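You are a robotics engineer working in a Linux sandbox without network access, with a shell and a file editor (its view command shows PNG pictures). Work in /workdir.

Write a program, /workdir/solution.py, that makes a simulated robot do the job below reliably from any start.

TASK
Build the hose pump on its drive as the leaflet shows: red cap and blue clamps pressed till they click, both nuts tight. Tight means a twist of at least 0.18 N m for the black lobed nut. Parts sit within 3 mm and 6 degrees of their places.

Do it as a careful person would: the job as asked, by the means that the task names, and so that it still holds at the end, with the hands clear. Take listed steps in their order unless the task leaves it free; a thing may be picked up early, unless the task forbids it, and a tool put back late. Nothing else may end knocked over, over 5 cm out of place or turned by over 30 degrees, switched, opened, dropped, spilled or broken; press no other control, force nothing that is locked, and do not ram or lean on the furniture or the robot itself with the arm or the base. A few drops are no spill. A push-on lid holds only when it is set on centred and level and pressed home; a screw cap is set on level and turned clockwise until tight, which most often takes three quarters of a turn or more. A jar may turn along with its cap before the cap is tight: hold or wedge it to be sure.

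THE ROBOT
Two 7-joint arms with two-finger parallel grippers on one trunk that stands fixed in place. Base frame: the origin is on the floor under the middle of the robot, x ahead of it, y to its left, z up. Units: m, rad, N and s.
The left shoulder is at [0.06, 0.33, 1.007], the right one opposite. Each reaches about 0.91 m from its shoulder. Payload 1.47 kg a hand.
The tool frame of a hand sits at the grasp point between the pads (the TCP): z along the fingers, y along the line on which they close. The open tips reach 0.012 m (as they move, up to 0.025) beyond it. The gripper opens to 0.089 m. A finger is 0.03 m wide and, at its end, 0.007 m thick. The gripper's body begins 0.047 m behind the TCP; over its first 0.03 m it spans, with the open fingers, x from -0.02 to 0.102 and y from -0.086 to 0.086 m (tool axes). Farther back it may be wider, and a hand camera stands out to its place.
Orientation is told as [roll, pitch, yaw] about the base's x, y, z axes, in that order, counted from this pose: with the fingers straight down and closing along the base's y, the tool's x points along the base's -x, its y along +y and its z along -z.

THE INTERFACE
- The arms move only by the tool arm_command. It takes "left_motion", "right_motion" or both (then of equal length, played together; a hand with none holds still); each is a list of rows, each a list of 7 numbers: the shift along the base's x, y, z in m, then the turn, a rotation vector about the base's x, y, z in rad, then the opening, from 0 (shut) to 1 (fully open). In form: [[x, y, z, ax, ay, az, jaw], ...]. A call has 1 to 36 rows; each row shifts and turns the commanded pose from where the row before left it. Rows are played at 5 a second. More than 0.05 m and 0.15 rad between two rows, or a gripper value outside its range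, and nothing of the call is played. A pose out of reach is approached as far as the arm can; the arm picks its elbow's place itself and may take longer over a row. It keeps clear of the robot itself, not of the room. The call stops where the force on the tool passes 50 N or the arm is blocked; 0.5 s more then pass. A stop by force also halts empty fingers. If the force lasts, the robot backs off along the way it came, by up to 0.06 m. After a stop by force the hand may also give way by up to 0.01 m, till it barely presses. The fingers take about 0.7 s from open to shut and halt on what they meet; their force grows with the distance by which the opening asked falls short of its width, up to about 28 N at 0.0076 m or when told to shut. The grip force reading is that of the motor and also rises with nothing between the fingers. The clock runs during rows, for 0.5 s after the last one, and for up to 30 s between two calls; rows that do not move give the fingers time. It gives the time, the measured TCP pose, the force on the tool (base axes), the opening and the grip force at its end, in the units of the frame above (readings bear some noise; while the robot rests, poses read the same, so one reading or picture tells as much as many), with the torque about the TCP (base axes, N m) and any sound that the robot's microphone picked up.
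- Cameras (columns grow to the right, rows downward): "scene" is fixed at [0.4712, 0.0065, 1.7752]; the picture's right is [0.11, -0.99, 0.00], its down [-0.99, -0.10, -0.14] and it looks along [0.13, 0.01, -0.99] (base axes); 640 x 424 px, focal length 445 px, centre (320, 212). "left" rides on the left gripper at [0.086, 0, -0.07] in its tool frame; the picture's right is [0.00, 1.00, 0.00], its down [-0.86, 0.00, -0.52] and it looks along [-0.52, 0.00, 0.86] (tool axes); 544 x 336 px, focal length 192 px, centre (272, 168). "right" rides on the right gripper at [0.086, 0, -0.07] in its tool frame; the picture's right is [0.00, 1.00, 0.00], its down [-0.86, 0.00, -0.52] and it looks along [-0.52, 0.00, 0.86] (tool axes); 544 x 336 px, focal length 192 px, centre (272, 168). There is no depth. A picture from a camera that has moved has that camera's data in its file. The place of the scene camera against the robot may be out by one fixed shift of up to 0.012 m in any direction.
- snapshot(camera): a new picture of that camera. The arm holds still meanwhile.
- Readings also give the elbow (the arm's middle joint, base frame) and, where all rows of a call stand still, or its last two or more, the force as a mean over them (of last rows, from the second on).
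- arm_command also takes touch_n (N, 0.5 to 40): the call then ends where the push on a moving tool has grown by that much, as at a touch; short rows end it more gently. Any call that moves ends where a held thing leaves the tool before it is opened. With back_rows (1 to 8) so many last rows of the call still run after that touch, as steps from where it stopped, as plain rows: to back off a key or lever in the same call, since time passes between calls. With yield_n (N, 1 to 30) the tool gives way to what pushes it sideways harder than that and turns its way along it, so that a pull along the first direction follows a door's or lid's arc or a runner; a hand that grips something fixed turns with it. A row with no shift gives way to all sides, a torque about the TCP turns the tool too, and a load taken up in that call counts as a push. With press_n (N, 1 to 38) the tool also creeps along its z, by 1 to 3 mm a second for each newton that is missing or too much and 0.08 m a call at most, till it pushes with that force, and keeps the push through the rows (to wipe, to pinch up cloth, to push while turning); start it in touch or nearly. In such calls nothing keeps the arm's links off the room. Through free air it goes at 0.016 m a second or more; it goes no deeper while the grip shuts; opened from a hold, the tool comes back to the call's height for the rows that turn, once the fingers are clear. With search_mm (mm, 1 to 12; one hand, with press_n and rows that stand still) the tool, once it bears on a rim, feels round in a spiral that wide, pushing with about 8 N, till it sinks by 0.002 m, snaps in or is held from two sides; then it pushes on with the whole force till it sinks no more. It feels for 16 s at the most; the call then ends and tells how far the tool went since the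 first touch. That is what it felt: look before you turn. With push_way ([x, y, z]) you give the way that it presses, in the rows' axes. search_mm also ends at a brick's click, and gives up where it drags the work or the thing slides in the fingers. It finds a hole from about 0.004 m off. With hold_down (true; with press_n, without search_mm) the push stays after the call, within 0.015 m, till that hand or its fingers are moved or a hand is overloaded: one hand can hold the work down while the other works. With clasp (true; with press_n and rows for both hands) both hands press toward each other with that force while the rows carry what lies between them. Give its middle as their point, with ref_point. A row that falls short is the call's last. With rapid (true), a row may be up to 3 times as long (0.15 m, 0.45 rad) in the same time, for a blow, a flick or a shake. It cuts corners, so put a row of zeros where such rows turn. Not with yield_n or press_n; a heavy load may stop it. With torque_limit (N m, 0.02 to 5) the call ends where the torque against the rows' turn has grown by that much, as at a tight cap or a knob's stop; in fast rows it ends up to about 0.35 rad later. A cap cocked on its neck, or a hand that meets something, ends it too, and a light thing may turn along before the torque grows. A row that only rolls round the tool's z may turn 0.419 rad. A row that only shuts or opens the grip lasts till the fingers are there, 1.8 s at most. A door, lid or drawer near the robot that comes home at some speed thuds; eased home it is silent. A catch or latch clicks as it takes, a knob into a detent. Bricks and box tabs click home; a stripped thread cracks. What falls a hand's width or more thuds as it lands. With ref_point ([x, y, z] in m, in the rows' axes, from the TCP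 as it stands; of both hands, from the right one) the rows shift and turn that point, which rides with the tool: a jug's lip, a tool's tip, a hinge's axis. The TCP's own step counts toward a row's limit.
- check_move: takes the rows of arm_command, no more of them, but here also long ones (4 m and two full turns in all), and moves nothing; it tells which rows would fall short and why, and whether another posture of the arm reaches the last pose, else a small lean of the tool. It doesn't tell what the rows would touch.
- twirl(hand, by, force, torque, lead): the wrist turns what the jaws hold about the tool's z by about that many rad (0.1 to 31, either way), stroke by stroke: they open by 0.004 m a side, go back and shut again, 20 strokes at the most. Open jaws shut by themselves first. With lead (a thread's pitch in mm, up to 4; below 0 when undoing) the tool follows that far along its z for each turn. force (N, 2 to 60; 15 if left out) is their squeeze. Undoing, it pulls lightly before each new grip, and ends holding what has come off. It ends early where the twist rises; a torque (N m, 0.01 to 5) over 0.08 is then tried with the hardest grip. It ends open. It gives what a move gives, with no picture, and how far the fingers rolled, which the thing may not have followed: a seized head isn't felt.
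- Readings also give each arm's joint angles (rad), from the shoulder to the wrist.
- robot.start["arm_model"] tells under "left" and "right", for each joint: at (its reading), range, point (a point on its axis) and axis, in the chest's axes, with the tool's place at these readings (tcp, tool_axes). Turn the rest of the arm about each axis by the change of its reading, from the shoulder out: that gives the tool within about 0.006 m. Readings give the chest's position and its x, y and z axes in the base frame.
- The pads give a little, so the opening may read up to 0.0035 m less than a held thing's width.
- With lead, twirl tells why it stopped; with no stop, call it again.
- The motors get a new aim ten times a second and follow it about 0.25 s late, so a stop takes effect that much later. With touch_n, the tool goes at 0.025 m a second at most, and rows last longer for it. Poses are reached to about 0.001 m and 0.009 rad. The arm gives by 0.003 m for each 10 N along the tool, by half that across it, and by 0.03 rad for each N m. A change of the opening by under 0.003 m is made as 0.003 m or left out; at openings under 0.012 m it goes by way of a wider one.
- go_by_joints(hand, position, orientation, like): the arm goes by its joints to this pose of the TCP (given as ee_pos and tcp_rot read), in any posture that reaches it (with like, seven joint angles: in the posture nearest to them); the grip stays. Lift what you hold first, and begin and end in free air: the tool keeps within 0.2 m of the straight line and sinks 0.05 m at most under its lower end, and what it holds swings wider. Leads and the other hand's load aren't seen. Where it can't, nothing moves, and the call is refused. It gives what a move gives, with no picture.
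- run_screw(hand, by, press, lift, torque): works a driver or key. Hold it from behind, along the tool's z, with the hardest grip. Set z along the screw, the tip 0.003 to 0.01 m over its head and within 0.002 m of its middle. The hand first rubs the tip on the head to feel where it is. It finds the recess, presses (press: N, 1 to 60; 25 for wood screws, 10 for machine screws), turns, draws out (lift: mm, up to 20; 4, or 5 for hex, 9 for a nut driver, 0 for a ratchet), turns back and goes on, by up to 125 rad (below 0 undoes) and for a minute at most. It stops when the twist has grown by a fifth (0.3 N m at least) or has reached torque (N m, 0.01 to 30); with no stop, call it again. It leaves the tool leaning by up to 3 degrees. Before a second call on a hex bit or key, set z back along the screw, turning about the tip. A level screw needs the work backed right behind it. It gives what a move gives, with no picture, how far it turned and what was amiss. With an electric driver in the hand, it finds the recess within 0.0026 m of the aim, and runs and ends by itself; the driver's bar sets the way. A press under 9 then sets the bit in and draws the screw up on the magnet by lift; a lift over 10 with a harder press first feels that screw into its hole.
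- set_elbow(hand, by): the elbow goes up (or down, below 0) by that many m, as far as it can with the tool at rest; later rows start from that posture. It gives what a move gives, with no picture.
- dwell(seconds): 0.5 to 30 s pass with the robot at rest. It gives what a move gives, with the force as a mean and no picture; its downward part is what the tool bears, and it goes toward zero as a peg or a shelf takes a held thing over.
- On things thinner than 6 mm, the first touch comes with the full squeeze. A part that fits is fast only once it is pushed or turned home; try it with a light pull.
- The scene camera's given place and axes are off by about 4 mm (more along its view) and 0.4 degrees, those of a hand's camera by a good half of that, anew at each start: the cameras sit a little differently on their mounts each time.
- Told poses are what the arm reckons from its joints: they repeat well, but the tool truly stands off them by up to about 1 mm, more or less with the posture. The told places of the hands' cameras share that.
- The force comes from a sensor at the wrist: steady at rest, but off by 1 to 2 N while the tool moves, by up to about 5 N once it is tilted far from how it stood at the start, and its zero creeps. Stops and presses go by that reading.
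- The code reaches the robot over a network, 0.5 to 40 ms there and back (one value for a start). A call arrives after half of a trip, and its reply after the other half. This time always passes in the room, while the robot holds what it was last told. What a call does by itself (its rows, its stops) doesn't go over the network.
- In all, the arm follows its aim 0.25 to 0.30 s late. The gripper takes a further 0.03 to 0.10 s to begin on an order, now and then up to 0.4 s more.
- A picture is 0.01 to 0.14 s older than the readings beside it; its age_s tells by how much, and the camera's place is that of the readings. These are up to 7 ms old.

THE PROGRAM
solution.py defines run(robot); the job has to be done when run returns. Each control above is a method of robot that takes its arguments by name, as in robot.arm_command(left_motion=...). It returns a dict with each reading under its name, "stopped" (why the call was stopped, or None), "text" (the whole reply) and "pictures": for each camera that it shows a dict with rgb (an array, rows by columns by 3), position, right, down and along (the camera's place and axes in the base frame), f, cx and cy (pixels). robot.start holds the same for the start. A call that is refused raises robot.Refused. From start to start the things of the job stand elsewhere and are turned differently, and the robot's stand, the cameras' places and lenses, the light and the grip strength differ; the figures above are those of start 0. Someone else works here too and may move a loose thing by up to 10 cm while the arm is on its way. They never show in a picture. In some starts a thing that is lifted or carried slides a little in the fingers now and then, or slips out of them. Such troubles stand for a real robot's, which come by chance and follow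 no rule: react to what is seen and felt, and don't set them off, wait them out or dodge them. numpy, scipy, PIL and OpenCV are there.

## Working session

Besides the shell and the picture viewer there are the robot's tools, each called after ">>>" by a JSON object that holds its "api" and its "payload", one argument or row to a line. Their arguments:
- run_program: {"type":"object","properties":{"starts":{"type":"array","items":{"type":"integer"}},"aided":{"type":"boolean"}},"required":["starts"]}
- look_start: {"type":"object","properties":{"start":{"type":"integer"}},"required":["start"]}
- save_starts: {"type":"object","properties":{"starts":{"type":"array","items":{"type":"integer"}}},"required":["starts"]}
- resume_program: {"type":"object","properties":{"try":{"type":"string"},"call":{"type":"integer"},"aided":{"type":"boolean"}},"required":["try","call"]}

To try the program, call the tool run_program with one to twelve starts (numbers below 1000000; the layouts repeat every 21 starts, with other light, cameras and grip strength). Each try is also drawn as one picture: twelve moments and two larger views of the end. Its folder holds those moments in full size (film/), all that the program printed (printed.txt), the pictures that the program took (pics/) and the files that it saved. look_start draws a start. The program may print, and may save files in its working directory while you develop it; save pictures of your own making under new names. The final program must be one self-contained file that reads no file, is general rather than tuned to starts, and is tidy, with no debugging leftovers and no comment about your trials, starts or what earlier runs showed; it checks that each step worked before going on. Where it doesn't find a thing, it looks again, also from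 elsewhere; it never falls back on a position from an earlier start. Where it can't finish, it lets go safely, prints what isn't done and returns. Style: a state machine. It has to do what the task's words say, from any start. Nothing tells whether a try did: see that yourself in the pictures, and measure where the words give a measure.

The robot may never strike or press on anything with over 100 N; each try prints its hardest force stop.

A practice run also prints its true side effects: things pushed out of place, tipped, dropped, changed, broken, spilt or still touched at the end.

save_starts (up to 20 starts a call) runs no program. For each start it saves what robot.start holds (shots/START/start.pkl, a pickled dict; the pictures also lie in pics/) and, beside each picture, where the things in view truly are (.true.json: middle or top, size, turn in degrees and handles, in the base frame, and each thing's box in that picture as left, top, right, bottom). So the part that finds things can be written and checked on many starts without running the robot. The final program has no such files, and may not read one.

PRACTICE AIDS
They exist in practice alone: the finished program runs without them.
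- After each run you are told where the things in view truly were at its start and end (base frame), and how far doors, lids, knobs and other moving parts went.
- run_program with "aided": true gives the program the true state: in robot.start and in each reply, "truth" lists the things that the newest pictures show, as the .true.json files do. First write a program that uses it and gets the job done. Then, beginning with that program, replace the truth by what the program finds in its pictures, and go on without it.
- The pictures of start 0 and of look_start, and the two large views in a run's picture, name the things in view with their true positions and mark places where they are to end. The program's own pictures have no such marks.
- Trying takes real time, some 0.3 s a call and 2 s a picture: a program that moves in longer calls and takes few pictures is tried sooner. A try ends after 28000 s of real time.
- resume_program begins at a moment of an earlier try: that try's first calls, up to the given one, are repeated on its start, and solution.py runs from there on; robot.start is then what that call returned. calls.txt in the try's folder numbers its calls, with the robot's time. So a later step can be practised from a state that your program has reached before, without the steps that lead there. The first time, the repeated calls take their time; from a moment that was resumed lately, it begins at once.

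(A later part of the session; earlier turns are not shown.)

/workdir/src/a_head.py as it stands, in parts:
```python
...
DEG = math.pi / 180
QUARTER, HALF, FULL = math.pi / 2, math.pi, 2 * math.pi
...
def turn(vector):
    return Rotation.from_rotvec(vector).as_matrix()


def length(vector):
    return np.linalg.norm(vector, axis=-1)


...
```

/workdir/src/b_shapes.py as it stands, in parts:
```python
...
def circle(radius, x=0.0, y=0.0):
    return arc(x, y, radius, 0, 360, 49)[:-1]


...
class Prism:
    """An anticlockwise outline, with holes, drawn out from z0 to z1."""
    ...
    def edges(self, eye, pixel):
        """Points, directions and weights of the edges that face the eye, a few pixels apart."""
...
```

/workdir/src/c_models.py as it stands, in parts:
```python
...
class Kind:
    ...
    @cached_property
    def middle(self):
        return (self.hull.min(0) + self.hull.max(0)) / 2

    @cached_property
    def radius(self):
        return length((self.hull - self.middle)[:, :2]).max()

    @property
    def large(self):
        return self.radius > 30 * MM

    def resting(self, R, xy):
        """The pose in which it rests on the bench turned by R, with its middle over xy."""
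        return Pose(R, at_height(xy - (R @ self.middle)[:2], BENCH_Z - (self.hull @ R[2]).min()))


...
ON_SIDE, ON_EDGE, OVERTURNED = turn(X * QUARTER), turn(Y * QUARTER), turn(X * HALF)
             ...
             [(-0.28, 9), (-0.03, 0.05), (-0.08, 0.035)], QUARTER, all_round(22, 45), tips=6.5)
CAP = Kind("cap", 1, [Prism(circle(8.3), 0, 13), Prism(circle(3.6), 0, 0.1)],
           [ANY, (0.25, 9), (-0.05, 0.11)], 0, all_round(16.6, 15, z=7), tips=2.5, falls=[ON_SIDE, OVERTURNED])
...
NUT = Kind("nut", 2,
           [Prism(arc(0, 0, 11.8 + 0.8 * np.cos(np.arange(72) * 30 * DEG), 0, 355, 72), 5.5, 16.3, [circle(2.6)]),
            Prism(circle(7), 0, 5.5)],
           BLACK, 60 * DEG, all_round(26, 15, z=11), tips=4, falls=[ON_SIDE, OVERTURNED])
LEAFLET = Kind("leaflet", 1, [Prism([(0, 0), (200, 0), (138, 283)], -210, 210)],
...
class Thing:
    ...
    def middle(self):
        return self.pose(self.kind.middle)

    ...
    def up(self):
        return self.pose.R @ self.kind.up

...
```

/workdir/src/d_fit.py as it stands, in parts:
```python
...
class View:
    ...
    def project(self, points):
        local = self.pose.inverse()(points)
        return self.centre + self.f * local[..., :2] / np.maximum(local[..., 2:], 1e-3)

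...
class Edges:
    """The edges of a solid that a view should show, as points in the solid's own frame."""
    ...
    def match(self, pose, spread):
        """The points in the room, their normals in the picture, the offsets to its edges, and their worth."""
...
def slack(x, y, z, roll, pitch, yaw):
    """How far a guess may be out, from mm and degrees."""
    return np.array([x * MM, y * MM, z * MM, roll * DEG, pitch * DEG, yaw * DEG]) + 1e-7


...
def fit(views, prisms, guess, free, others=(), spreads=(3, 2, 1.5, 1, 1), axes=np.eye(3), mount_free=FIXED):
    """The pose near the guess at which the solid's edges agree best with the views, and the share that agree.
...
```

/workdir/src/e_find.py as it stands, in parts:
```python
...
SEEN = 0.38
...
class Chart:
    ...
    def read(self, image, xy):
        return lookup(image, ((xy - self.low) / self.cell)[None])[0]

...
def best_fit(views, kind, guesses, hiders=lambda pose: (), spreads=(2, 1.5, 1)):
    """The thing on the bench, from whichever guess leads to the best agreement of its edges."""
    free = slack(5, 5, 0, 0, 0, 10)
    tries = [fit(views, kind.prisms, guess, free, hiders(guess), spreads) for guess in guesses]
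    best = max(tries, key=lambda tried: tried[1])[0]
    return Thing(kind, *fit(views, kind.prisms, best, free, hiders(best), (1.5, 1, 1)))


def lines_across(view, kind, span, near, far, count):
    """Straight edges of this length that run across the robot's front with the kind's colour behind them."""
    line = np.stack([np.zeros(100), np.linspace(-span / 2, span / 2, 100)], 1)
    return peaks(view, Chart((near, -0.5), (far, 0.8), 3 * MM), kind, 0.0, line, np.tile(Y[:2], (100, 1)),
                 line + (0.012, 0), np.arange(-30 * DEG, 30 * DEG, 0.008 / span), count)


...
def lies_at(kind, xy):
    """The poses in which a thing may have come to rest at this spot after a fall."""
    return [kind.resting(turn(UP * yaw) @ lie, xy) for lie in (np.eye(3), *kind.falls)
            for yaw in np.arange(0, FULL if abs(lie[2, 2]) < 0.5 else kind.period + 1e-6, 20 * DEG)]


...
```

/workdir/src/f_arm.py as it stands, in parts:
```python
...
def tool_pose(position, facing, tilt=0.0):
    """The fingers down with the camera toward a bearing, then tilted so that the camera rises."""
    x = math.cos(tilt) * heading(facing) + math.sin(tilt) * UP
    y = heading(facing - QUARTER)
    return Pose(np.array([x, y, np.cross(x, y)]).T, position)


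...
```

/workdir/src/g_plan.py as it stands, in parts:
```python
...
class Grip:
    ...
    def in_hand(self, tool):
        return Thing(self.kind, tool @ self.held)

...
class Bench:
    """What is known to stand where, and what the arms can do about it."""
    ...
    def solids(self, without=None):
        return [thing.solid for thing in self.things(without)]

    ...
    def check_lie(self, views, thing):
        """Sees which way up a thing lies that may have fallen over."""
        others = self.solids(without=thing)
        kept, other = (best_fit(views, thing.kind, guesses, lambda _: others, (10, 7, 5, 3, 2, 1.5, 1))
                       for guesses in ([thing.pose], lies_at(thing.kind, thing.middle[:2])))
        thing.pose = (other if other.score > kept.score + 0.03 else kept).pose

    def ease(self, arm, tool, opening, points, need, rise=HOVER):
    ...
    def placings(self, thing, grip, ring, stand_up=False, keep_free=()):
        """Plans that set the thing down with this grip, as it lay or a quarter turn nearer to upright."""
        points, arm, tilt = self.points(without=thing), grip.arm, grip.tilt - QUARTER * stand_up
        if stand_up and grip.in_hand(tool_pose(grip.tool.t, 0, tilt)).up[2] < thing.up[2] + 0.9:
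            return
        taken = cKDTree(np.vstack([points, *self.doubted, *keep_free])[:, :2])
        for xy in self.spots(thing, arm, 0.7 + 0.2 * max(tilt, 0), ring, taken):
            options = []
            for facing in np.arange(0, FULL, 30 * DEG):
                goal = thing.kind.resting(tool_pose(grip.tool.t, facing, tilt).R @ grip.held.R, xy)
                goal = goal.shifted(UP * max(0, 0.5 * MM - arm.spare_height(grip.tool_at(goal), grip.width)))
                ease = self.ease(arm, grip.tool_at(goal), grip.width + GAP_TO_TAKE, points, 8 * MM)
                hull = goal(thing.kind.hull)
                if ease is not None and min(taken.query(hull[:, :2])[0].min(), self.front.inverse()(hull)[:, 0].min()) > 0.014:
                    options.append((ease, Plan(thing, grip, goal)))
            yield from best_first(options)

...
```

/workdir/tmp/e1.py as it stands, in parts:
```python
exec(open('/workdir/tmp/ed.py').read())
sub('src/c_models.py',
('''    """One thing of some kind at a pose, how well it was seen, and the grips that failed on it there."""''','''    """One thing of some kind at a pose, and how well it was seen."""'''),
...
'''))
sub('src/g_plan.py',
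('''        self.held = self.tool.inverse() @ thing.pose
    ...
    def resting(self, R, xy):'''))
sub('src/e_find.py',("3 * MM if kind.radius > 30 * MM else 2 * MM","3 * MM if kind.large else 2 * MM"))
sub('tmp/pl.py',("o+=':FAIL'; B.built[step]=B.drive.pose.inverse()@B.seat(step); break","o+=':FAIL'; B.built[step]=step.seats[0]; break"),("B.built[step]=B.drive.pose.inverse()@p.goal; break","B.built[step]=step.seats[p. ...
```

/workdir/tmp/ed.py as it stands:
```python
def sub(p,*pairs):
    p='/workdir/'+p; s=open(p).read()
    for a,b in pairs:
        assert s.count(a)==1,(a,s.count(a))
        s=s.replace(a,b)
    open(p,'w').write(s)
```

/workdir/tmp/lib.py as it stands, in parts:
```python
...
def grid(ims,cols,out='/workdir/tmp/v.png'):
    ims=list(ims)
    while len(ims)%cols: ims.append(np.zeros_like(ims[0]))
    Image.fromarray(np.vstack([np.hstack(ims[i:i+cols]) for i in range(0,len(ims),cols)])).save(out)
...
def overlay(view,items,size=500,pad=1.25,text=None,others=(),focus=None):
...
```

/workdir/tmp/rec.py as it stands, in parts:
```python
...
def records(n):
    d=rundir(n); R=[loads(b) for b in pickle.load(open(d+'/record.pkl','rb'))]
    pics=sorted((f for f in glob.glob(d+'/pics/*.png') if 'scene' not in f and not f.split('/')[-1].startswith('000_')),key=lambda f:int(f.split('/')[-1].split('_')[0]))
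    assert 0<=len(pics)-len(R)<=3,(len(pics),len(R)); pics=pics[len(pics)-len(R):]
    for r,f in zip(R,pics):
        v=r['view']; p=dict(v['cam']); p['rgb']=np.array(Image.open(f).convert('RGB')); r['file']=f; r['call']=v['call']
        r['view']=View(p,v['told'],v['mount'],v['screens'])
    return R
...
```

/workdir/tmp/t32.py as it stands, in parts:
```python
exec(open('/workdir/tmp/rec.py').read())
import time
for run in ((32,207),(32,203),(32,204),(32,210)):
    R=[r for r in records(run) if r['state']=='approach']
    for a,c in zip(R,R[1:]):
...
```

```bash
cd /workdir; for s in 207 210 205 208; do echo == $s; grep -E 'lie |RESULT|Setback|observe|Error|truth' runs/033_start$s/log.txt | cut -c1-130 ; done
```

```text
== 207
Setback: dropped for the test.
      truth black lobed nut [0.693, 0.564, 0.748] 180
      observe new nut(694.6 562.4 756.3 y0.7)0.56 missing []
      lie nut [-0. -0. -1.] -> [ 0.  0. -1.] TRUE[ 0.3 -0.6 -0.2] tilt 180
      observe lost nut(686.2 567.7 751.4 y-150.0) new nut(671.1 577.3 740.0 y5.4)0.80 missing []
      lie nut [-0.  0.  1.] -> [-0.  0.  1.] TRUE[-0.   0.7 -0.2] tilt 0
RESULT nut TRUE[ 0.8 -0.8  0.8] tilt 0
Setback: dropped for the test.
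      truth red rotor cap [0.685, 0.526, 0.748] 89
      observe new cap(679.6 528.3 748.0 y78.4)0.69 missing []
      lie cap [ 0.95 -0.31 -0.  ] -> [ 0.95 -0.31 -0.  ] TRUE[-0.4  0.1 -0. ] tilt 89
      lie cap [-0.01  1.   -0.  ] -> [-0.02  1.   -0.  ] TRUE[ 0.2 -0.2 -0. ] tilt 89
      lie cap [0. 0. 1.] -> [0. 0. 1.] TRUE[-0.1 -0.2  0.3] tilt 180
RESULT cap TRUE[-0.2 -0.4  0.3] tilt 180
Setback: dropped for the test.
      truth red rotor cap [0.62, 0.502, 0.747] 180
      observe new roller(685.2 287.6 749.4 y-112.4)0.69 missing []
      lie roller [-0.9   0.44 -0.  ] -> [-0. -0.  1.] TRUE[0.  0.8 0.3] tilt 0
      lie roller [-0. -0.  1.] -> [-0.  0.  1.] TRUE[-0.1  0.4  0.3] tilt 0
RESULT roller TRUE[-0.3 -0.4  0.3] tilt 0
      lie nut [-0.  0.  1.] -> [-0. -0.  1.] TRUE[ 1.  -0.  -0.2] tilt 0
Setback: dropped for the test.
      truth black lobed nut [0.641, 0.572, 0.748] 180
      truth red rotor cap [0.62, 0.502, 0.747] 180
      observe new nut(641.0 570.5 756.3 y20.9)0.49 missing []
      lie nut [-0.  0. -1.] -> [ 0. -0. -1.] TRUE[ 0.8 -0.5 -0.2] tilt 180
      lie nut [-0.5   0.87  0.  ] -> [-0.38  0.93 -0.  ] TRUE[-1.6 19.2 -4.2] tilt 180
      observe new nut(595.4 595.1 751.4 y-145.4)0.55 missing []
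      lie nut [-0.71  0.7  -0.  ] -> [ 0.  0. -1.] TRUE[ 0.   0.2 -0.1] tilt 180
      lie nut [ 0.  0. -1.] -> [ 0.  0. -1.] TRUE[ 0.   0.6 -0.2] tilt 180
      lie nut [-0.49 -0.87 -0.  ] -> [-0.49 -0.87  0.  ] TRUE[1.8 1.6 0.9] tilt 90
      lie nut [-0. -0.  1.] -> [-0.  0.  1.] TRUE[ 0.2 -1.  -0.2] tilt 0
RESULT nut TRUE[0.1 0.  0.8] tilt 0
Setback: dropped for the test.
      truth red rotor cap [0.62, 0.502, 0.747] 180
      observe new clamp(564.3 522.9 740.0 y33.1)0.64 missing []
      lie clamp [-0.54  0.84  0.  ] -> [-0.53  0.85  0.  ] TRUE[ 0.2 -0.9  0. ] tilt 90
      lie clamp [0. 0. 1.] -> [-0.  0.  1.] TRUE[ 0.3 -0.4  0.7] tilt 0
RESULT clamp TRUE[0.2 0.6 0.7] tilt 0
      lie cap [0. 0. 1.] -> [0. 0. 1.] TRUE[-0.2 -0.1  0.3] tilt 180
Setback: dropped for the test.
      observe new cap(705.2 577.4 740.0 y-0.4)0.72 missing []
      lie cap [-0.  0.  1.] -> [-0. -0.  1.] TRUE[-0.7 -0.1  0.6] tilt 0
RESULT cap TRUE[-0.8 -0.2  0.6] tilt 0
      lie nut [-0.  0.  1.] -> [-0.  0.  1.] TRUE[ 0.3 -0.2 -0.2] tilt 0
Setback: dropped for the test.
      truth black lobed nut [0.7, 0.532, 0.748] 180
      observe new nut(700.1 530.1 756.3 y22.3)0.58 missing []
      lie nut [ 0. -0. -1.] -> [ 0.  0. -1.] TRUE[ 0.  -0.2 -0.2] tilt 180
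      observe lost nut(630.1 507.7 751.4 y-180.0) new nut(628.1 469.9 740.0 y14.3)0.69 missing []
      lie nut [-0. -0.  1.] -> [ 0. -0. -1.] TRUE[ 0.3 -0.3 -0.2] tilt 180
      lie nut [ 0. -0. -1.] -> [ 0. -0. -1.] TRUE[-0.  -0.3 -0.2] tilt 180
      lie nut [-0.86  0.51 -0.  ] -> [-0.87  0.49 -0.  ] TRUE[ 1.7 -1.6  0.9] tilt 90
      observe lost nut(530.6 589.6 740.0 y-15.0) missing ['nut']
      observe new nut(581.6 531.1 751.4 y166.3)0.62 missing []
      lie nut [-0.07  1.    0.  ] -> [-0. -0.  1.] TRUE[ 0.1 -0.2 -0.2] tilt 0
      lie nut [-0. -0.  1.] -> [-0. -0.  1.] TRUE[ 0.1 -0.6 -0.2] tilt 0
RESULT nut TRUE[-0.3 -0.4  0.8] tilt 0
      lie roller [-0.  0.  1.] -> [-0.  0.  1.] TRUE[-0.  -0.4  0.3] tilt 0
Setback: dropped for the test.
      observe new roller(568.0 312.3 749.4 y-94.9)0.70 missing []
      lie roller [-1.    0.04  0.  ] -> [-1.    0.05  0.  ] TRUE[0.2 0.1 0.6] tilt 90
      lie roller [-0.51  0.86 -0.  ] -> [-0.5   0.86 -0.  ] TRUE[ 0.5 -0.7  0.6] tilt 90
      lie roller [-0.  0.  1.] -> [-0.  0.  1.] TRUE[-0.2 -0.2  0.3] tilt 180
RESULT roller TRUE[-0.4  0.1  0.3] tilt 180
== 210
Setback: dropped for the test.
      truth black lobed nut [0.728, 0.545, 0.748] 180
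      observe new nut(720.2 537.7 751.4 y138.0)0.54 missing []
      lie nut [0.7  0.72 0.  ] -> [ 0. -0. -1.] TRUE[ 0.7 -0.4 -0.2] tilt 180
      lie nut [ 0. -0. -1.] -> [ 0. -0. -1.] TRUE[ 1.2  0.4 -0.2] tilt 180
      lie nut [ 0.51 -0.86  0.  ] -> [ 0.5  -0.87  0.  ] TRUE[-0.8  0.1  0.9] tilt 90
      lie nut [-0.47  0.88 -0.  ] -> [-0.49  0.87 -0.  ] TRUE[ 1.7 -2.7  0.9] tilt 90
      lie nut [-0. -0.  1.] -> [-0. -0.  1.] TRUE[ 0.7 -0.7 -0.2] tilt 0
RESULT nut TRUE[ 0.5 -1.2  0.8] tilt 0
Setback: dropped for the test.
      observe new cap(650.2 559.3 748.0 y16.0)0.62 missing []
      lie cap [ 0.29 -0.96 -0.  ] -> [0.95 0.32 0.  ] TRUE[-0.8  0.4 -0. ] tilt 90
      lie cap [0.95 0.3  0.  ] -> [0.96 0.29 0.  ] TRUE[-0.1 -0.3 -0. ] tilt 90
      lie cap [0. 1. 0.] -> [-0.01  1.   -0.  ] TRUE[ 0.4 -1.8 -0. ] tilt 90
      lie cap [0. 0. 1.] -> [0. 0. 1.] TRUE[ 0.1 -1.   0.3] tilt 180
RESULT cap TRUE[-0.2 -0.5  0.3] tilt 179
Setback: dropped for the test.
      truth red rotor cap [0.61, 0.546, 0.747] 180
      observe new roller(612.3 427.0 749.4 y-39.5)0.63 missing []
      lie roller [-0.6 -0.8 -0. ] -> [-0.61 -0.79 -0.  ] TRUE[0.1 0.1 0.6] tilt 90
Setback: the part slipped out of the fingers.
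      truth red rotor cap [0.61, 0.546, 0.747] 180
      observe new roller(585.0 396.3 749.4 y-125.3)0.62 missing []
      lie roller [-0.78  0.62 -0.  ] -> [-0.78  0.63 -0.  ] TRUE[ 1.3 -1.3  0.6] tilt 90
      lie roller [-0.  0.  1.] -> [-0.  0.  1.] TRUE[-0.1 -1.4  0.3] tilt 0
RESULT roller TRUE[-0.5 -0.1  0.3] tilt 0
      lie nut [-0. -0.  1.] -> [-0. -0.  1.] TRUE[ 0.4 -0.3 -0.2] tilt 0
Setback: dropped for the test.
      truth black lobed nut [0.666, 0.484, 0.817] 57
      truth red rotor cap [0.61, 0.546, 0.747] 180
      observe new nut(630.4 508.8 751.4 y160.9)0.56 missing []
      lie cap [0. 0. 1.] -> [0. 0. 1.] TRUE[ 0.2 -1.4  0.3] tilt 180
      lie nut [ 0.46  0.89 -0.  ] -> [ 0.  0. -1.] TRUE[ 32.  -34.7  68.8] tilt 57
      lie nut [ 0.  0. -1.] -> [ 0.  0. -1.] TRUE[ 32.4 -33.5  68.8] tilt 57
      lie nut [-0.03 -1.   -0.  ] -> [-0.03 -1.    0.  ] TRUE[ 35.7 -34.2  64.9] tilt 57
      lie nut [-0. -0.  1.] -> [-0. -0.  1.] TRUE[ 34.8 -35.1  68.8] tilt 57
RESULT nut TRUE[ 34.6 -35.5  68.8] tilt 57
Setback: dropped for the test.
      truth black lobed nut [0.666, 0.484, 0.817] 57
      truth red rotor cap [0.61, 0.546, 0.747] 180
      observe new clamp(501.3 -42.3 740.0 y-14.7)0.53 missing []
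      lie clamp [ 0.2   0.98 -0.  ] -> [ 0.17  0.99 -0.  ] TRUE[60.7 81.8  0. ] tilt 90
      lie clamp [-0. -0.  1.] -> [-0. -0.  1.] TRUE[ 23.3  50.1 -10.3] tilt 90
RESULT clamp TRUE[ 23.3  50.2 -10.3] tilt 90
      lie cap [-0.  0.  1.] -> [-0.  0.  1.] TRUE[ 40.6 -44.6   0.3] tilt 180
Setback: the part slipped out of the fingers.
      truth red rotor cap [0.566, 0.596, 0.747] 180
      observe new cap(565.2 595.9 740.3 y-1.6)0.53 missing []
      lie cap [0. 0. 1.] -> [0. 0. 1.] TRUE[ 0.7 -0.6  0.3] tilt 180
Setback: dropped for the test.
      truth red rotor cap [0.519, 0.059, 0.747] 180
      observe new cap(524.1 62.3 748.0 y-66.1)0.50 missing []
      lie cap [-0.96 -0.29 -0.  ] -> [ 0. -0.  1.] TRUE[-0.1  0.1  0.3] tilt 180
      lie cap [ 0. -0.  1.] -> [ 0. -0.  1.] TRUE[-0.6  0.3  0.3] tilt 180
RESULT cap TRUE[0.1 0.2 0.3] tilt 180
      lie nut [-0. -0.  1.] -> [-0. -0.  1.] TRUE[ 0.  -0.  -0.2] tilt 0
Setback: dropped for the test.
      truth black lobed nut [0.653, 0.544, 0.816] 43
      truth red rotor cap [0.52, 0.059, 0.747] 180
      observe new nut(718.4 566.9 751.4 y161.0)0.54 missing []
      lie nut [0.38 0.93 0.  ] -> [ 0. -0. -1.] TRUE[-68.9 -33.5  67.8] tilt 43
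      lie nut [ 0. -0. -1.] -> [ 0. -0. -1.] TRUE[-67.6 -34.   67.8] tilt 43
      observe lost nut(685.6 586.6 752.6 y-150.0) new nut(709.7 553.0 740.0 y27.2)0.40 missing []
      lie nut [-0.  0.  1.] -> [ 0.  0. -1.] TRUE[ 0.2 -0.4 -0.2] tilt 180
      lie nut [ 0.  0. -1.] -> [ 0.  0. -1.] TRUE[ 1.2 -1.3 -0.2] tilt 180
      observe lost nut(706.2 496.6 752.6 y-150.0) new nut(723.8 464.6 740.0 y53.0)0.49 missing []
      lie nut [-0.  0.  1.] -> [ 0.  0. -1.] TRUE[-10.3  19.9  11.8] tilt 90
      lie nut [ 0.  0. -1.] -> [ 0.  0. -1.] TRUE[-9.9 19.5 11.8] tilt 90
      observe lost nut(629.9 528.3 751.4 y180.0) new nut(633.2 492.9 756.3 y22.1)0.63 missing []
      lie nut [ 0. -0. -1.] -> [ 0.  0. -1.] TRUE[ 0.5 -2.2 -0.2] tilt 180
RESULT GAVE UP nut
      truth red rotor cap [0.52, 0.059, 0.747] 180
      lie roller [-0.  0.  1.] -> [-0.  0.  1.] TRUE[-0.3 -0.4  0.3] tilt 0
Setback: dropped for the test.
      truth red rotor cap [0.52, 0.059, 0.747] 180
      observe new roller(586.8 517.7 749.4 y-80.0)0.55 missing []
      lie roller [-0.97 -0.24  0.  ] -> [-0.97 -0.26  0.  ] TRUE[-0.1 -1.   0.6] tilt 90
      lie roller [-0.86  0.51 -0.  ] -> [-0.87  0.5  -0.  ] TRUE[ 0.9 -1.6  0.6] tilt 90
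      lie roller [ 0. -0.  1.] -> [-0.  0.  1.] TRUE[ 0.4 -1.6  0.3] tilt 180
RESULT roller TRUE[ 0.  -0.5  0.3] tilt 180
== 205
Setback: dropped for the test.
      truth black lobed nut [0.655, 0.545, 0.783] 48
      observe new nut(712.7 569.8 756.3 y61.4)0.57 missing []
      lie nut [-0.  0. -1.] -> [ 0. -0. -1.] TRUE[-58.4 -23.1  34.8] tilt 48
      lie nut [ 0.5  -0.87  0.  ] -> [ 0.53 -0.85  0.  ] TRUE[-0.3  1.8  0.8] tilt 90
      lie nut [-0.5   0.87  0.  ] -> [-0.44  0.9  -0.  ] TRUE[-2.2 -3.6  0.8] tilt 90
      observe missing ['nut']
      observe missing ['nut']
      observe missing ['nut']
      observe new nut(668.9 242.3 751.4 y77.4)0.42 missing []
      observe lost track(704.7 229.5 740.0 y157.0) lost nut(668.9 242.3 751.4 y77.4) new track(778.1 181.7 740.0 y157.5)0.82 missi
      observe new nut(782.7 112.7 751.4 y-0.6)0.48 missing []
Setback: no way is found to fetch the nut.
RESULT GAVE UP nut
Setback: dropped for the test.
      truth red rotor cap [0.671, 0.537, 0.748] 89
      observe new cap(664.8 540.4 748.0 y65.6)0.66 missing []
      lie cap [ 0.92 -0.39  0.  ] -> [ 0.9  -0.44  0.  ] TRUE[ 0.5  0.3 -0. ] tilt 89
Setback: the fingers met something at the cap.
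      truth red rotor cap [0.671, 0.537, 0.748] 89
      lie cap [ 0.9  -0.43  0.  ] -> [-0.9   0.44  0.  ] TRUE[-0.1  0.3 -0. ] tilt 89
      lie cap [-0.91  0.42 -0.  ] -> [-0.92  0.4  -0.  ] TRUE[ 0.9  0.3 -0. ] tilt 89
      lie cap [0. 0. 1.] -> [0. 0. 1.] TRUE[-1.6 -0.3  7.3] tilt 177
RESULT cap TRUE[ 0.1 -0.7  0.3] tilt 180
Setback: dropped for the test.
      truth red rotor cap [0.642, 0.511, 0.747] 180
      observe new roller(551.1 363.1 740.0 y0.1)0.74 missing []
      lie roller [-0. -0.  1.] -> [-0.  0.  1.] TRUE[ 0.9 -0.4  0.3] tilt 0
RESULT roller TRUE[-0.5  0.8  0.3] tilt 0
      lie nut [-0. -0.  1.] -> [-0. -0.  1.] TRUE[ 0.8 -0.7 -0.1] tilt 0
      lie nut [-0. -0.  1.] -> [-0. -0.  1.] TRUE[ 0.7  0.1 -0.2] tilt 0
Setback: dropped for the test.
      truth black lobed nut [0.722, 0.297, 0.748] 180
      truth red rotor cap [0.642, 0.511, 0.747] 180
      observe new nut(722.2 296.8 756.3 y-0.0)0.59 missing []
      lie nut [-0.  0. -1.] -> [-0.  0. -1.] TRUE[ 0.6  0.1 -0.2] tilt 180
      observe lost nut(720.3 328.6 752.6 y-180.0) new nut(719.3 287.8 740.0 y35.5)0.47 missing []
      lie nut [-0.  0.  1.] -> [ 0.  0. -1.] TRUE[ 0.9 27.5 11.8] tilt 89
      lie nut [ 0.  0. -1.] -> [ 0.  0. -1.] TRUE[ 1.4 27.3 11.8] tilt 89
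      observe lost nut(643.6 296.7 751.4 y150.0) new nut(633.0 264.1 740.0 y39.1)0.67 missing []
      lie nut [-0.  0.  1.] -> [ 0. -0. -1.] TRUE[ 0.3 -0.3 -0.2] tilt 180
      lie nut [ 0. -0. -1.] -> [ 0. -0. -1.] TRUE[ 0.4 -0.5 -0.2] tilt 180
      lie nut [-0.5  -0.86 -0.  ] -> [-0.51 -0.86 -0.  ] TRUE[1.8 2.1 0.9] tilt 90
      lie nut [-0. -0.  1.] -> [-0. -0.  1.] TRUE[ 0.2  0.1 -0.2] tilt 0
RESULT nut TRUE[-0.3 -0.3  0.8] tilt 0
Setback: dropped for the test.
      truth red rotor cap [0.642, 0.511, 0.747] 180
      observe new clamp(682.8 262.5 740.0 y169.9)0.71 missing []
      lie clamp [-0.17 -0.98 -0.  ] -> [-0.18 -0.98  0.  ] TRUE[0.7 0.3 0. ] tilt 90
      lie clamp [-0.01 -1.    0.  ] -> [-0. -1.  0.] TRUE[0.2 0.8 0.2] tilt 90
      lie clamp [-0.  0.  1.] -> [-0.  0.  1.] TRUE[0.1 0.2 0.7] tilt 0
RESULT clamp TRUE[0.  0.2 0.7] tilt 0
      lie cap [0. 0. 1.] -> [0. 0. 1.] TRUE[ 0.7 -0.6  0.3] tilt 180
Setback: dropped for the test.
      observe new cap(679.6 555.0 740.0 y2.1)0.65 missing []
      lie cap [-0. -0.  1.] -> [-0. -0.  1.] TRUE[-0.4 -0.   0.6] tilt 0
RESULT cap TRUE[ 0.5 -0.2  0.6] tilt 0
      lie nut [-0. -0.  1.] -> [-0. -0.  1.] TRUE[ 0.1  0.3 -0.2] tilt 0
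Setback: dropped for the test.
      observe new nut(664.9 264.7 751.4 y78.6)0.56 missing []
      lie nut [ 0.98 -0.17  0.  ] -> [ 0.99 -0.15  0.  ] TRUE[-0.4  1.5  1.6] tilt 90
      lie nut [ 0.52  0.86 -0.  ] -> [ 0.51  0.86 -0.  ] TRUE[-2.  -1.9  1.6] tilt 90
      lie nut [-0.  0.  1.] -> [-0. -0.  1.] TRUE[ 0.6  0.2 -0.2] tilt 0
RESULT nut TRUE[-0.7  0.9  0.8] tilt 0
      lie roller [-0.  0.  1.] -> [-0.  0.  1.] TRUE[ 0.3 -0.3  0.3] tilt 0
Setback: dropped for the test.
      observe new roller(569.0 516.3 749.4 y-95.8)0.56 missing []
      lie roller [-1.    0.05 -0.  ] -> [-0.04 -1.    0.  ] TRUE[0.8 0.3 0.6] tilt 90
      lie roller [-0.05 -1.    0.  ] -> [-0.05 -1.   -0.  ] TRUE[0.  1.  0.6] tilt 90
      lie roller [ 0. -0.  1.] -> [ 0. -0.  1.] TRUE[1.2 0.6 0.3] tilt 180
RESULT roller TRUE[ 0.9 -0.4  0.3] tilt 180
== 208
Setback: dropped for the test.
      truth black lobed nut [0.567, 0.548, 0.751] 46
      observe new nut(563.0 549.7 751.4 y77.1)0.58 missing []
      lie nut [ 0.97 -0.22  0.  ] -> [0. 0. 1.] TRUE[-0.6 -0.4  2.8] tilt 46
      lie nut [0. 0. 1.] -> [0. 0. 1.] TRUE[-0.5 -0.2  2.8] tilt 46
RESULT nut TRUE[-2.5 -0.2  2.8] tilt 46
Setback: dropped for the test.
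      truth black lobed nut [0.567, 0.548, 0.751] 47
      truth red rotor cap [0.525, 0.363, 0.748] 89
      observe new cap(524.4 363.0 740.0 y-0.6)0.70 missing []
      lie cap [ 0. -0.  1.] -> [0.91 0.41 0.  ] TRUE[ 0.4  0.2 -0. ] tilt 89
      lie cap [0.91 0.41 0.  ] -> [ 0.91  0.41 -0.  ] TRUE[ 0.9  0.4 -0. ] tilt 89
      lie cap [0.49 0.87 0.  ] -> [ 0.48  0.87 -0.  ] TRUE[ 0.5 -0.7 -0. ] tilt 89
      lie cap [0. 0. 1.] -> [0. 0. 1.] TRUE[1.2 0.3 0.3] tilt 180
RESULT cap TRUE[0.9 0.  0.3] tilt 180
Setback: dropped for the test.
      truth black lobed nut [0.567, 0.548, 0.751] 47
      truth red rotor cap [0.512, 0.353, 0.747] 180
      observe new roller(535.9 45.6 749.4 y150.0)0.70 missing []
      lie roller [0.47 0.89 0.  ] -> [ 0.42  0.91 -0.  ] TRUE[ 1.  -0.5  0.6] tilt 90
      lie roller [-0.  0.  1.] -> [-0.  0.  1.] TRUE[ 0.2 -0.5  0.3] tilt 0
RESULT roller TRUE[ 1.2 -0.3  0.3] tilt 0
      lie nut [0. 0. 1.] -> [0. 0. 1.] TRUE[-0.8  0.4  2.8] tilt 47
Setback: dropped for the test.
      truth black lobed nut [0.551, 0.545, 0.807] 18
      truth red rotor cap [0.512, 0.353, 0.747] 180
      observe new nut(568.8 487.4 751.4 y65.6)0.57 missing []
      lie nut [ 0.94 -0.33 -0.  ] -> [-0.  0. -1.] TRUE[-22.9  57.7  58.8] tilt 18
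      lie nut [ 0.  0. -1.] -> [ 0.  0. -1.] TRUE[-22.6  57.2  58.8] tilt 18
      observe lost nut(554.1 547.3 751.8 y150.0) new nut(539.8 518.7 740.0 y68.9)0.76 missing []
      lie nut [-0.  0.  1.] -> [ 0. -0. -1.] TRUE[10.6 21.  11.8] tilt 90
      lie nut [ 0. -0. -1.] -> [ 0. -0. -1.] TRUE[10.8 20.8 11.8] tilt 90
      observe lost nut(497.2 484.3 752.6 y120.0) missing ['nut']
      observe new nut(508.4 496.8 740.0 y38.3)0.69 missing []
      lie nut [-0. -0.  1.] -> [-0.  0.  1.] TRUE[ 0.7 -0.3 -0.2] tilt 0
RESULT nut TRUE[ 0.1 -0.1  0.8] tilt 0
Setback: dropped for the test.
      truth red rotor cap [0.512, 0.353, 0.747] 180
      observe missing ['clamp']
      observe new clamp(559.6 86.1 751.9 y-117.0)0.67 missing []
      lie clamp [-0.99  0.17 -0.  ] -> [-0.99  0.17  0.  ] TRUE[ 0.5 -1.1  0.1] tilt 90
      lie clamp [-0.86  0.51 -0.  ] -> [-0.86  0.51 -0.  ] TRUE[ 0.6 -0.6  0.1] tilt 90
      lie clamp [-0.  0.  1.] -> [-0.  0.  1.] TRUE[ 0.4 -0.4  0.7] tilt 0
RESULT clamp TRUE[ 0.3 -1.3  0.7] tilt 1
      lie cap [0. 0. 1.] -> [0. 0. 1.] TRUE[1.  0.5 0.3] tilt 180
Setback: dropped for the test.
      truth red rotor cap [0.654, 0.544, 0.778] 133
      observe new cap(683.7 556.4 748.0 y60.4)0.64 missing []
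      lie cap [ 0.86 -0.51  0.  ] -> [-0.  0.  1.] TRUE[-35.3  -9.   31.3] tilt 133
      lie cap [0. 0. 1.] -> [-0.  0.  1.] TRUE[-35.2  -9.   31.3] tilt 133
RESULT cap TRUE[0.4 0.1 0.3] tilt 180
      lie nut [-0.  0.  1.] -> [-0.  0.  1.] TRUE[ 0.7 -0.3 -0.2] tilt 0
Setback: dropped for the test.
      truth red rotor cap [0.69, 0.553, 0.747] 180
      observe new nut(600.4 561.5 751.4 y-110.5)0.52 missing []
      lie nut [-0.96  0.29 -0.  ] -> [-0. -0. -1.] TRUE[-86.5 -68.2  -0.2] tilt 0
      lie nut [-0. -0. -1.] -> [ 0. -0. -1.] TRUE[-86.7 -68.   -0.2] tilt 0
      lie nut [-0.86 -0.51 -0.  ] -> [-0.89 -0.46  0.  ] TRUE[ 31.4 -90.9  -3.4] tilt 0
      lie nut [-0.56 -0.83 -0.  ] -> [-0.5  -0.87 -0.  ] TRUE[ 37.8 -95.3  -4.1] tilt 0
      lie nut [-0.  0.  1.] -> [-0. -0.  1.] TRUE[ 28.5 -90.7  -0.2] tilt 0
RESULT nut TRUE[ 28.4 -91.3  -0.2] tilt 0
      lie roller [-0. -0.  1.] -> [-0. -0.  1.] TRUE[ 0.6 -0.6  0.3] tilt 0
Setback: dropped for the test.
      truth red rotor cap [0.69, 0.553, 0.747] 180
      observe new roller(519.8 293.3 749.4 y-75.3)0.62 missing []
      lie roller [-0.98 -0.18 -0.  ] -> [-0.98 -0.18 -0.  ] TRUE[ 60.5 -18.6   0.6] tilt 0
      lie roller [ 0. -0.  1.] -> [-0.  0.  1.] TRUE[  -0.3 -100.9    0.3] tilt 0
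RESULT roller TRUE[  -0.4 -100.5    0.3] tilt 0
```

```bash
cd /workdir; cat > tmp/t33.py <<'E'
exec(open('/workdir/tmp/rec.py').read())
ims=[]
for run in ((33,207),(33,208),(33,205)):
    R=[r for r in records(run) if r['state']=='approach' and r['thing'].kind is CAP]
    for r in R[:16]:
        th=r['thing']; v=r['view']
        uv=v.project(th.middle[None])[0]; s=200/44
        M=np.array([[s,0,100-s*uv[0]],[0,s,100-s*uv[1]]])
        im=cv2.warpAffine(v.rgb,M,(200,200),flags=cv2.INTER_CUBIC)
        cv2.putText(im,f"{run[1]} {r['call']} {np.round(th.up,1)}",(2,12),0,0.38,(255,255,0),1)
        ims.append(im)
print(len(ims)); grid(ims,8)
E
python tmp/t33.py
```

```text
46
```

View /workdir/tmp/v.png

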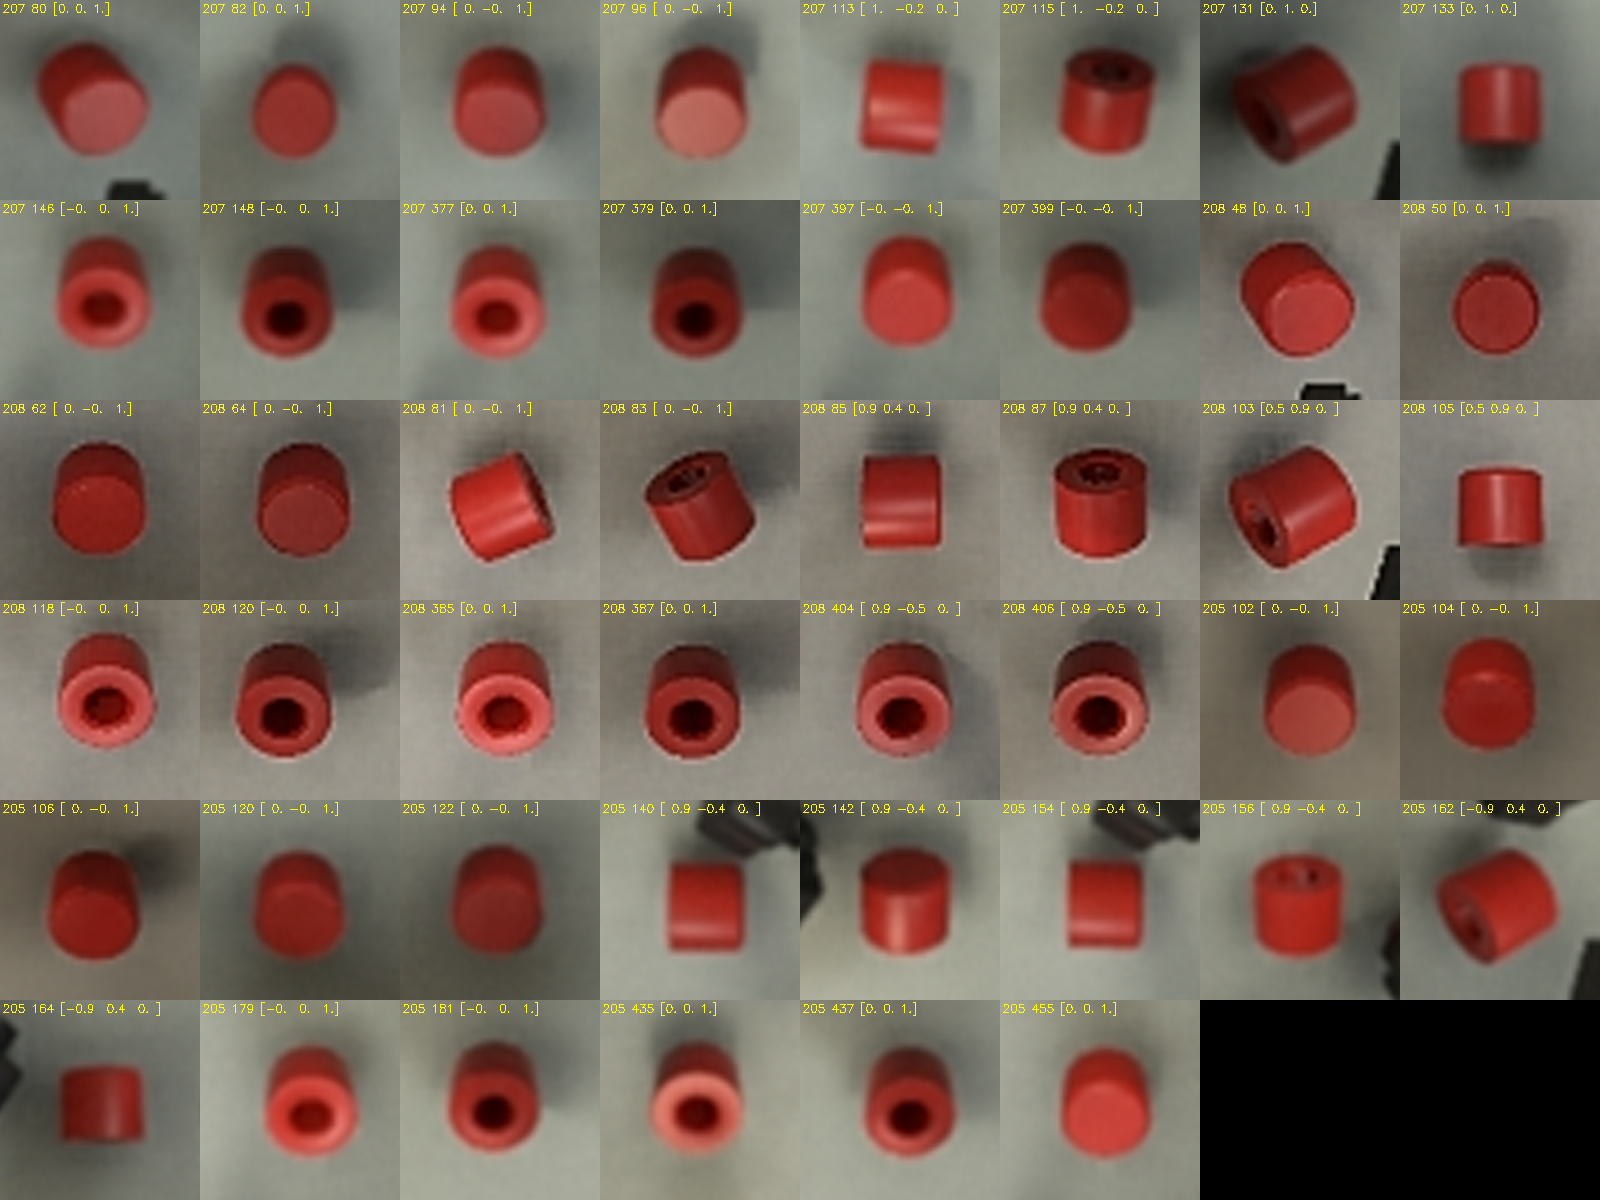

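```bash
cd /workdir; cat > tmp/q.py <<'E'
exec(open('/workdir/tmp/ed.py').read())
sub('src/c_models.py',('Prism(circle(3.6), 0, 0.1)]','Prism(circle(3.8), 0, 0.1)]'),
('tips=4, falls=[ON_SIDE, OVERTURNED])','tips=4, falls=[ON_SIDE, OVERTURNED, turn(X * 47 * DEG)])'),
('''    @property
    def upright(self):
        return self.up[2] > 0.9
''','''    @property
    def lean(self):
        return math.acos(np.clip(self.up[2], -1, 1))

    @property
    def upright(self):
        return self.lean < 25 * DEG
'''))
sub('src/e_find.py',('FULL if abs(lie[2, 2]) < 0.5 else','FULL if abs(lie[2, 2]) < 0.9 else'),
('''def lines_across(''','''def evidence(views, thing, others):
    """How much speaks for a thing's pose: edges that show count for it, edges that do not count against it."""
    found = (Edges(view, *thing.solid, others) for view in views)
    return sum((edges.match(thing.pose, 1)[3] - SEEN * edges.weights).sum() for edges in found if len(edges.points))


def lines_across('''))
sub('src/g_plan.py',
('''        kept, other = (best_fit(views, thing.kind, guesses, lambda _: others, (10, 7, 5, 3, 2, 1.5, 1))
                       for guesses in ([thing.pose], lies_at(thing.kind, thing.middle[:2])))
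        thing.pose = (other if other.score > kept.score + 0.03 else kept).pose
''','''        tries = [best_fit(views, thing.kind, [guess], lambda _: others, (10, 7, 5, 3, 2, 1.5, 1))
                 for guess in (thing.pose, *lies_at(thing.kind, thing.middle[:2]))]
        thing.pose = max(tries, key=lambda tried: evidence(views, tried, others) + (tried is tries[0])).pose
'''),
('''        """Plans that set the thing down with this grip, as it lay or a quarter turn nearer to upright."""
        points, arm, tilt = self.points(without=thing), grip.arm, grip.tilt - QUARTER * stand_up
        if stand_up and grip.in_hand(tool_pose(grip.tool.t, 0, tilt)).up[2] < thing.up[2] + 0.9:
            return
''','''        """Plans that set the thing down with this grip, as it lay or up to a quarter turn nearer to upright."""
        points, arm, swing = self.points(without=thing), grip.arm, min(thing.lean, QUARTER) * stand_up
        tilt = grip.tilt - swing
        if stand_up and grip.in_hand(tool_pose(grip.tool.t, 0, tilt)).lean > thing.lean - swing + 20 * DEG:
            return
'''))
E
python tmp/q.py; cat > tmp/t32.py <<'E'
exec(open('/workdir/tmp/rec.py').read())
import time
for run in ((33,207),(33,208),(33,205),(33,210),(32,204)):
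    R=[r for r in records(run) if r['state']=='approach']; out=[]
    for a,c in zip(R,R[1:]):
        if not (c['call']-a['call']<=3 and a['thing'].kind is c['thing'].kind and length(a['thing'].middle-c['thing'].middle)<1e-6): continue
        if a['thing'].kind.name!=sys.argv[1]: continue
        views=[a['view'],c['view']]; th=a['thing']; u=th.up; l=th.lean
        b=Bench(None,None); b.loose=[t for t in a['things'] if length(t.middle-th.middle)>0.01]+[th]
        t0=time.time(); b.check_lie(views,th); 
        s=fit(views,*th.solid,slack(4,4,2,0,0,4),b.solids(without=th),(2,1.5,1,1,1))[1]
        out.append(f"{a['call']}:{l/DEG:.0f}>{th.lean/DEG:.0f}{'R' if u@th.up<-0.8 and abs(u[2])<.5 else ''}({s:.2f})")
    print(run,*out,f'{time.time()-t0:.1f}s')
E
python tmp/t32.py cap; python tmp/t32.py nut; python tmp/t32.py roller; python tmp/t32.py clamp;  grep -v '^   \[' runs/033_start205/log.txt | cut -c1-200 | sed -n 14,50p
```

```text
(33, 207) 80:0>0(0.76) 94:0>0(0.71) 113:90>90(0.78) 131:90>90R(0.62) 146:0>180(0.81) 377:0>180(0.78) 397:0>0(0.77) 0.6s
(33, 208) 48:0>0(0.82) 62:0>0(0.76) 81:0>90(0.75) 85:90>90R(0.70) 103:90>90R(0.69) 118:0>180(0.83) 385:0>180(0.84) 404:90>180(0.83) 408:0>180(0.79) 0.6s
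(33, 205) 102:0>0(0.74) 104:0>0(0.73) 120:0>0(0.73) 140:90>90(0.75) 154:90>90(0.67) 162:90>90R(0.64) 179:0>180(0.81) 435:0>180(0.80) 455:0>0(0.77) 0.7s
(33, 210) 94:0>0(0.66) 116:90>90(0.67) 120:90>90(0.72) 138:90>90R(0.59) 154:0>180(0.81) 253:0>180(0.82) 385:0>180(0.79) 402:0>180(0.80) 424:90>180(0.79) 428:0>180(0.77) 0.7s
(32, 204) 40:0>0(0.71) 60:0>90(0.63) 64:90>90(0.70) 68:90>90(0.72) 85:0>90(0.64) 89:90>90R(0.69) 97:90>90R(0.59) 113:0>180(0.78) 0.7s
(33, 207) 11:0>0(0.79) 34:180>180(0.71) 50:90>90(0.29) 54:0>0(0.77) 190:0>0(0.78) 212:180>180(0.72) 230:90>90(0.20) 243:90>180(0.70) 250:180>180(0.68) 267:90>90(0.59) 282:0>0(0.78) 407:0>0(0.79) 430:180>180(0.69) 448:90>90(0.18) 453:0>180(0.72) 459:180>180(0.67) 475:90>90(0.61) 489:0>47(0.09) 500:90>0(0.80) 504:0>0(0.78) 1.7s
(33, 208) 11:0>0(0.77) 31:90>47(0.69) 35:0>47(0.69) 176:0>47(0.69) 199:90>180(0.78) 206:180>180(0.75) 222:90>90(0.15) 227:0>180(0.78) 233:180>180(0.76) 247:90>90R(0.26) 258:0>0(0.81) 418:0>0(0.82) 441:90>180(0.72) 448:180>180(0.76) 462:90>90(0.61) 478:90>90(0.57) 493:0>0(0.82) 1.8s
(33, 205) 11:0>0(0.81) 32:180>180(0.68) 46:90>90(0.66) 64:90>90(0.28) 221:0>0(0.78) 236:0>0(0.79) 259:180>180(0.76) 274:90>0(0.13) 278:0>180(0.73) 284:180>180(0.74) 301:90>90(0.23) 306:0>180(0.73) 312:180>180(0.75) 330:90>90(0.56) 344:0>0(0.79) 465:0>0(0.79) 485:90>90R(0.61) 503:90>90(0.47) 518:0>0(0.79) 1.6s
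(33, 210) 11:0>0(0.75) 31:90>180(0.71) 37:180>180(0.70) 51:90>90(0.58) 69:90>90(0.45) 84:0>0(0.77) 234:0>0(0.76) 267:90>180(0.74) 273:180>180(0.73) 289:90>90(0.50) 304:0>0(0.80) 438:0>0(0.77) 459:90>180(0.74) 466:180>180(0.70) 482:90>90(0.12) 486:0>180(0.71) 492:180>180(0.71) 509:90>90(0.23) 513:0>180(0.72) 519:180>180(0.70) 538:90>90(0.17) 545:180>180(0.73) 1.5s
(32, 204) 11:0>0(0.76) 30:0>0(0.77) 1.5s
(33, 207) 156:0>0(0.80) 176:90>0(0.82) 180:0>0(0.82) 514:0>0(0.82) 535:90>90(0.73) 552:90>90(0.67) 570:0>0(0.81) 0.6s
(33, 208) 128:0>0(0.85) 148:90>90(0.38) 150:90>90(0.41) 166:0>0(0.83) 503:0>0(0.84) 528:90>90(0.67) 546:0>0(0.84) 0.6s
(33, 205) 189:0>0(0.82) 209:0>0(0.82) 528:0>0(0.83) 551:90>90(0.71) 558:90>90(0.69) 572:0>0(0.78) 0.6s
(33, 210) 164:0>0(0.82) 186:90>90(0.70) 206:90>90(0.64) 224:0>0(0.79) 567:0>0(0.77) 587:90>90R(0.72) 604:90>90(0.66) 622:0>0(0.77) 0.6s
(32, 204) 123:0>0(0.77) 0.6s
(33, 207) 293:90>90(0.46) 295:90>90(0.65) 312:90>90(0.76) 330:0>0(0.68) 353:90>90(0.71) 367:0>0(0.71) 2.3s
(33, 208) 270:90>90(0.47) 272:90>90(0.55) 290:90>90(0.64) 311:0>0(0.73) 336:90>90(0.75) 354:90>90(0.57) 375:0>0(0.78) 2.7s
(33, 205) 356:90>90(0.75) 373:0>0(0.69) 393:90>90(0.78) 409:90>90(0.76) 425:0>0(0.74) 2.6s
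(33, 210) 319:90>90(0.47) 321:90>90(0.66) 338:0>0(0.70) 361:90>90(0.65) 375:0>0(0.70) 2.7s
(32, 204) 2.9s
      truth black lobed nut [0.655, 0.545, 0.783] 48
#9 call 22 t=61 survey 
#10 call 24 t=66 measure_drive 
#11 call 28 t=78 take_stock 
      observe new nut(712.7 569.8 756.3 y61.4)0.57 missing []
#12 call 28 t=78 search 
#14 call 28 t=78 approach nut (712.7 569.8 756.3 y61.4) left tilt 52 twist 42 -> (695.9 567.1 764.5 y-60.0)
      lie nut [-0.  0. -1.] -> [ 0. -0. -1.] TRUE[-58.4 -23.1  34.8] tilt 48
      refine (713.1 567.9 756.3 y60.0) 0.67 TRUE[-58.5 -22.9  34.8] tilt 48
#15 call 34 t=94 grasp 
      noted [-0.58  0.    1.05] [-0.04  0.83  0.76] elbow short 4 [-0.37  0.82  0.2   1.65 -1.71  0.73  2.2 ]
#16 call 38 t=100 set_down 
      hold  [0. 0. 0.] [0. 0. 0.] TRUE[ 2.3 -1.  -0.3] tilt 90
#18 call 44 t=114 approach nut (696.1 566.9 751.8 y-60.0) left tilt 0 twist -80 -> (704.1 552.9 751.8 y120.0)
      lie nut [ 0.5  -0.87  0.  ] -> [ 0.53 -0.85  0.  ] TRUE[-0.3  1.8  0.8] tilt 90
      refine (691.1 562.7 751.8 y-56.6) 0.57 TRUE[-0.7  1.5  0.8] tilt 90
#19 call 48 t=124 grasp 
      noted [ 2.06  0.33 -4.2 ] [-0.02 -0.24  0.39] elbow short 47 
#20 call 52 t=130 set_down 
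      hold  [0. 0. 0.] [0. 0. 0.] TRUE[-2.7  0.9 -0.5] tilt 90
#22 call 58 t=145 approach nut (704.1 553.3 751.8 y120.0) left tilt 52 twist -81 -> (700.2 559.7 747.5 y-60.0)
      lie nut [-0.5   0.87  0.  ] -> [-0.44  0.9  -0.  ] TRUE[-2.2 -3.6  0.8] tilt 90
      refine (697.7 549.4 751.8 y-73.6) 0.28 TRUE[-1.9 -3.7  0.8] tilt 90
#24 call 66 t=162 survey 
#25 call 69 t=172 measure_drive 
#26 call 73 t=183 take_stock 
      observe missing ['nut']
#27 call 73 t=183 search 
      observe missing ['nut']
      observe missing ['nut']
      observe new nut(668.9 242.3 751.4 y77.4)0.42 missing []
#29 call 79 t=198 approach track (704.7 229.5 740.0 y157.0) left tilt 0 twist -10 -> (730.1 397.5 740.0 y-180.0)
      observe lost track(704.7 229.5 740.0 y157.0) lost nut(668.9 242.3 751.4 y77.4) new track(778.1 181.7 740.0 y157.5)0.82 missing ['nut']
#31 call 83 t=208 survey 
#32 call 86 t=216 measure_drive 
#33 call 90 t=228 take_stock 
      observe new nut(782.7 112.7 751.4 y-0.6)0.48 missing []
```

```bash
cd /workdir; cat > tmp/t34.py <<'E'
exec(open('/workdir/tmp/rec.py').read())
ims=[]
for run,calls in (((33,205),(46,64,503)),((33,210),(69,289)),((33,208),(478,))):
    R=[r for r in records(run) if r['state']=='approach']
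    for a,c in zip(R,R[1:]):
        if a['call'] not in calls: continue
        views=[a['view'],c['view']]; th=a['thing']
        b=Bench(None,None); b.loose=[t for t in a['things'] if length(t.middle-th.middle)>0.01]+[th]
        b.check_lie(views,th)
        p,s=fit(views,*th.solid,slack(4,4,2,0,0,4),b.solids(without=th),(2,1.5,1,1,1))
        for v in views:
            v.rgb=(255*(v.rgb/255.)**0.6).astype(np.uint8)
            ims.append(overlay(v,[(NUT.prisms,p)],300,1.5,f"{run[1]} {a['call']} {s:.2f}"))
grid(ims,4)
E
python tmp/t34.py
```

```text
(no output)
```

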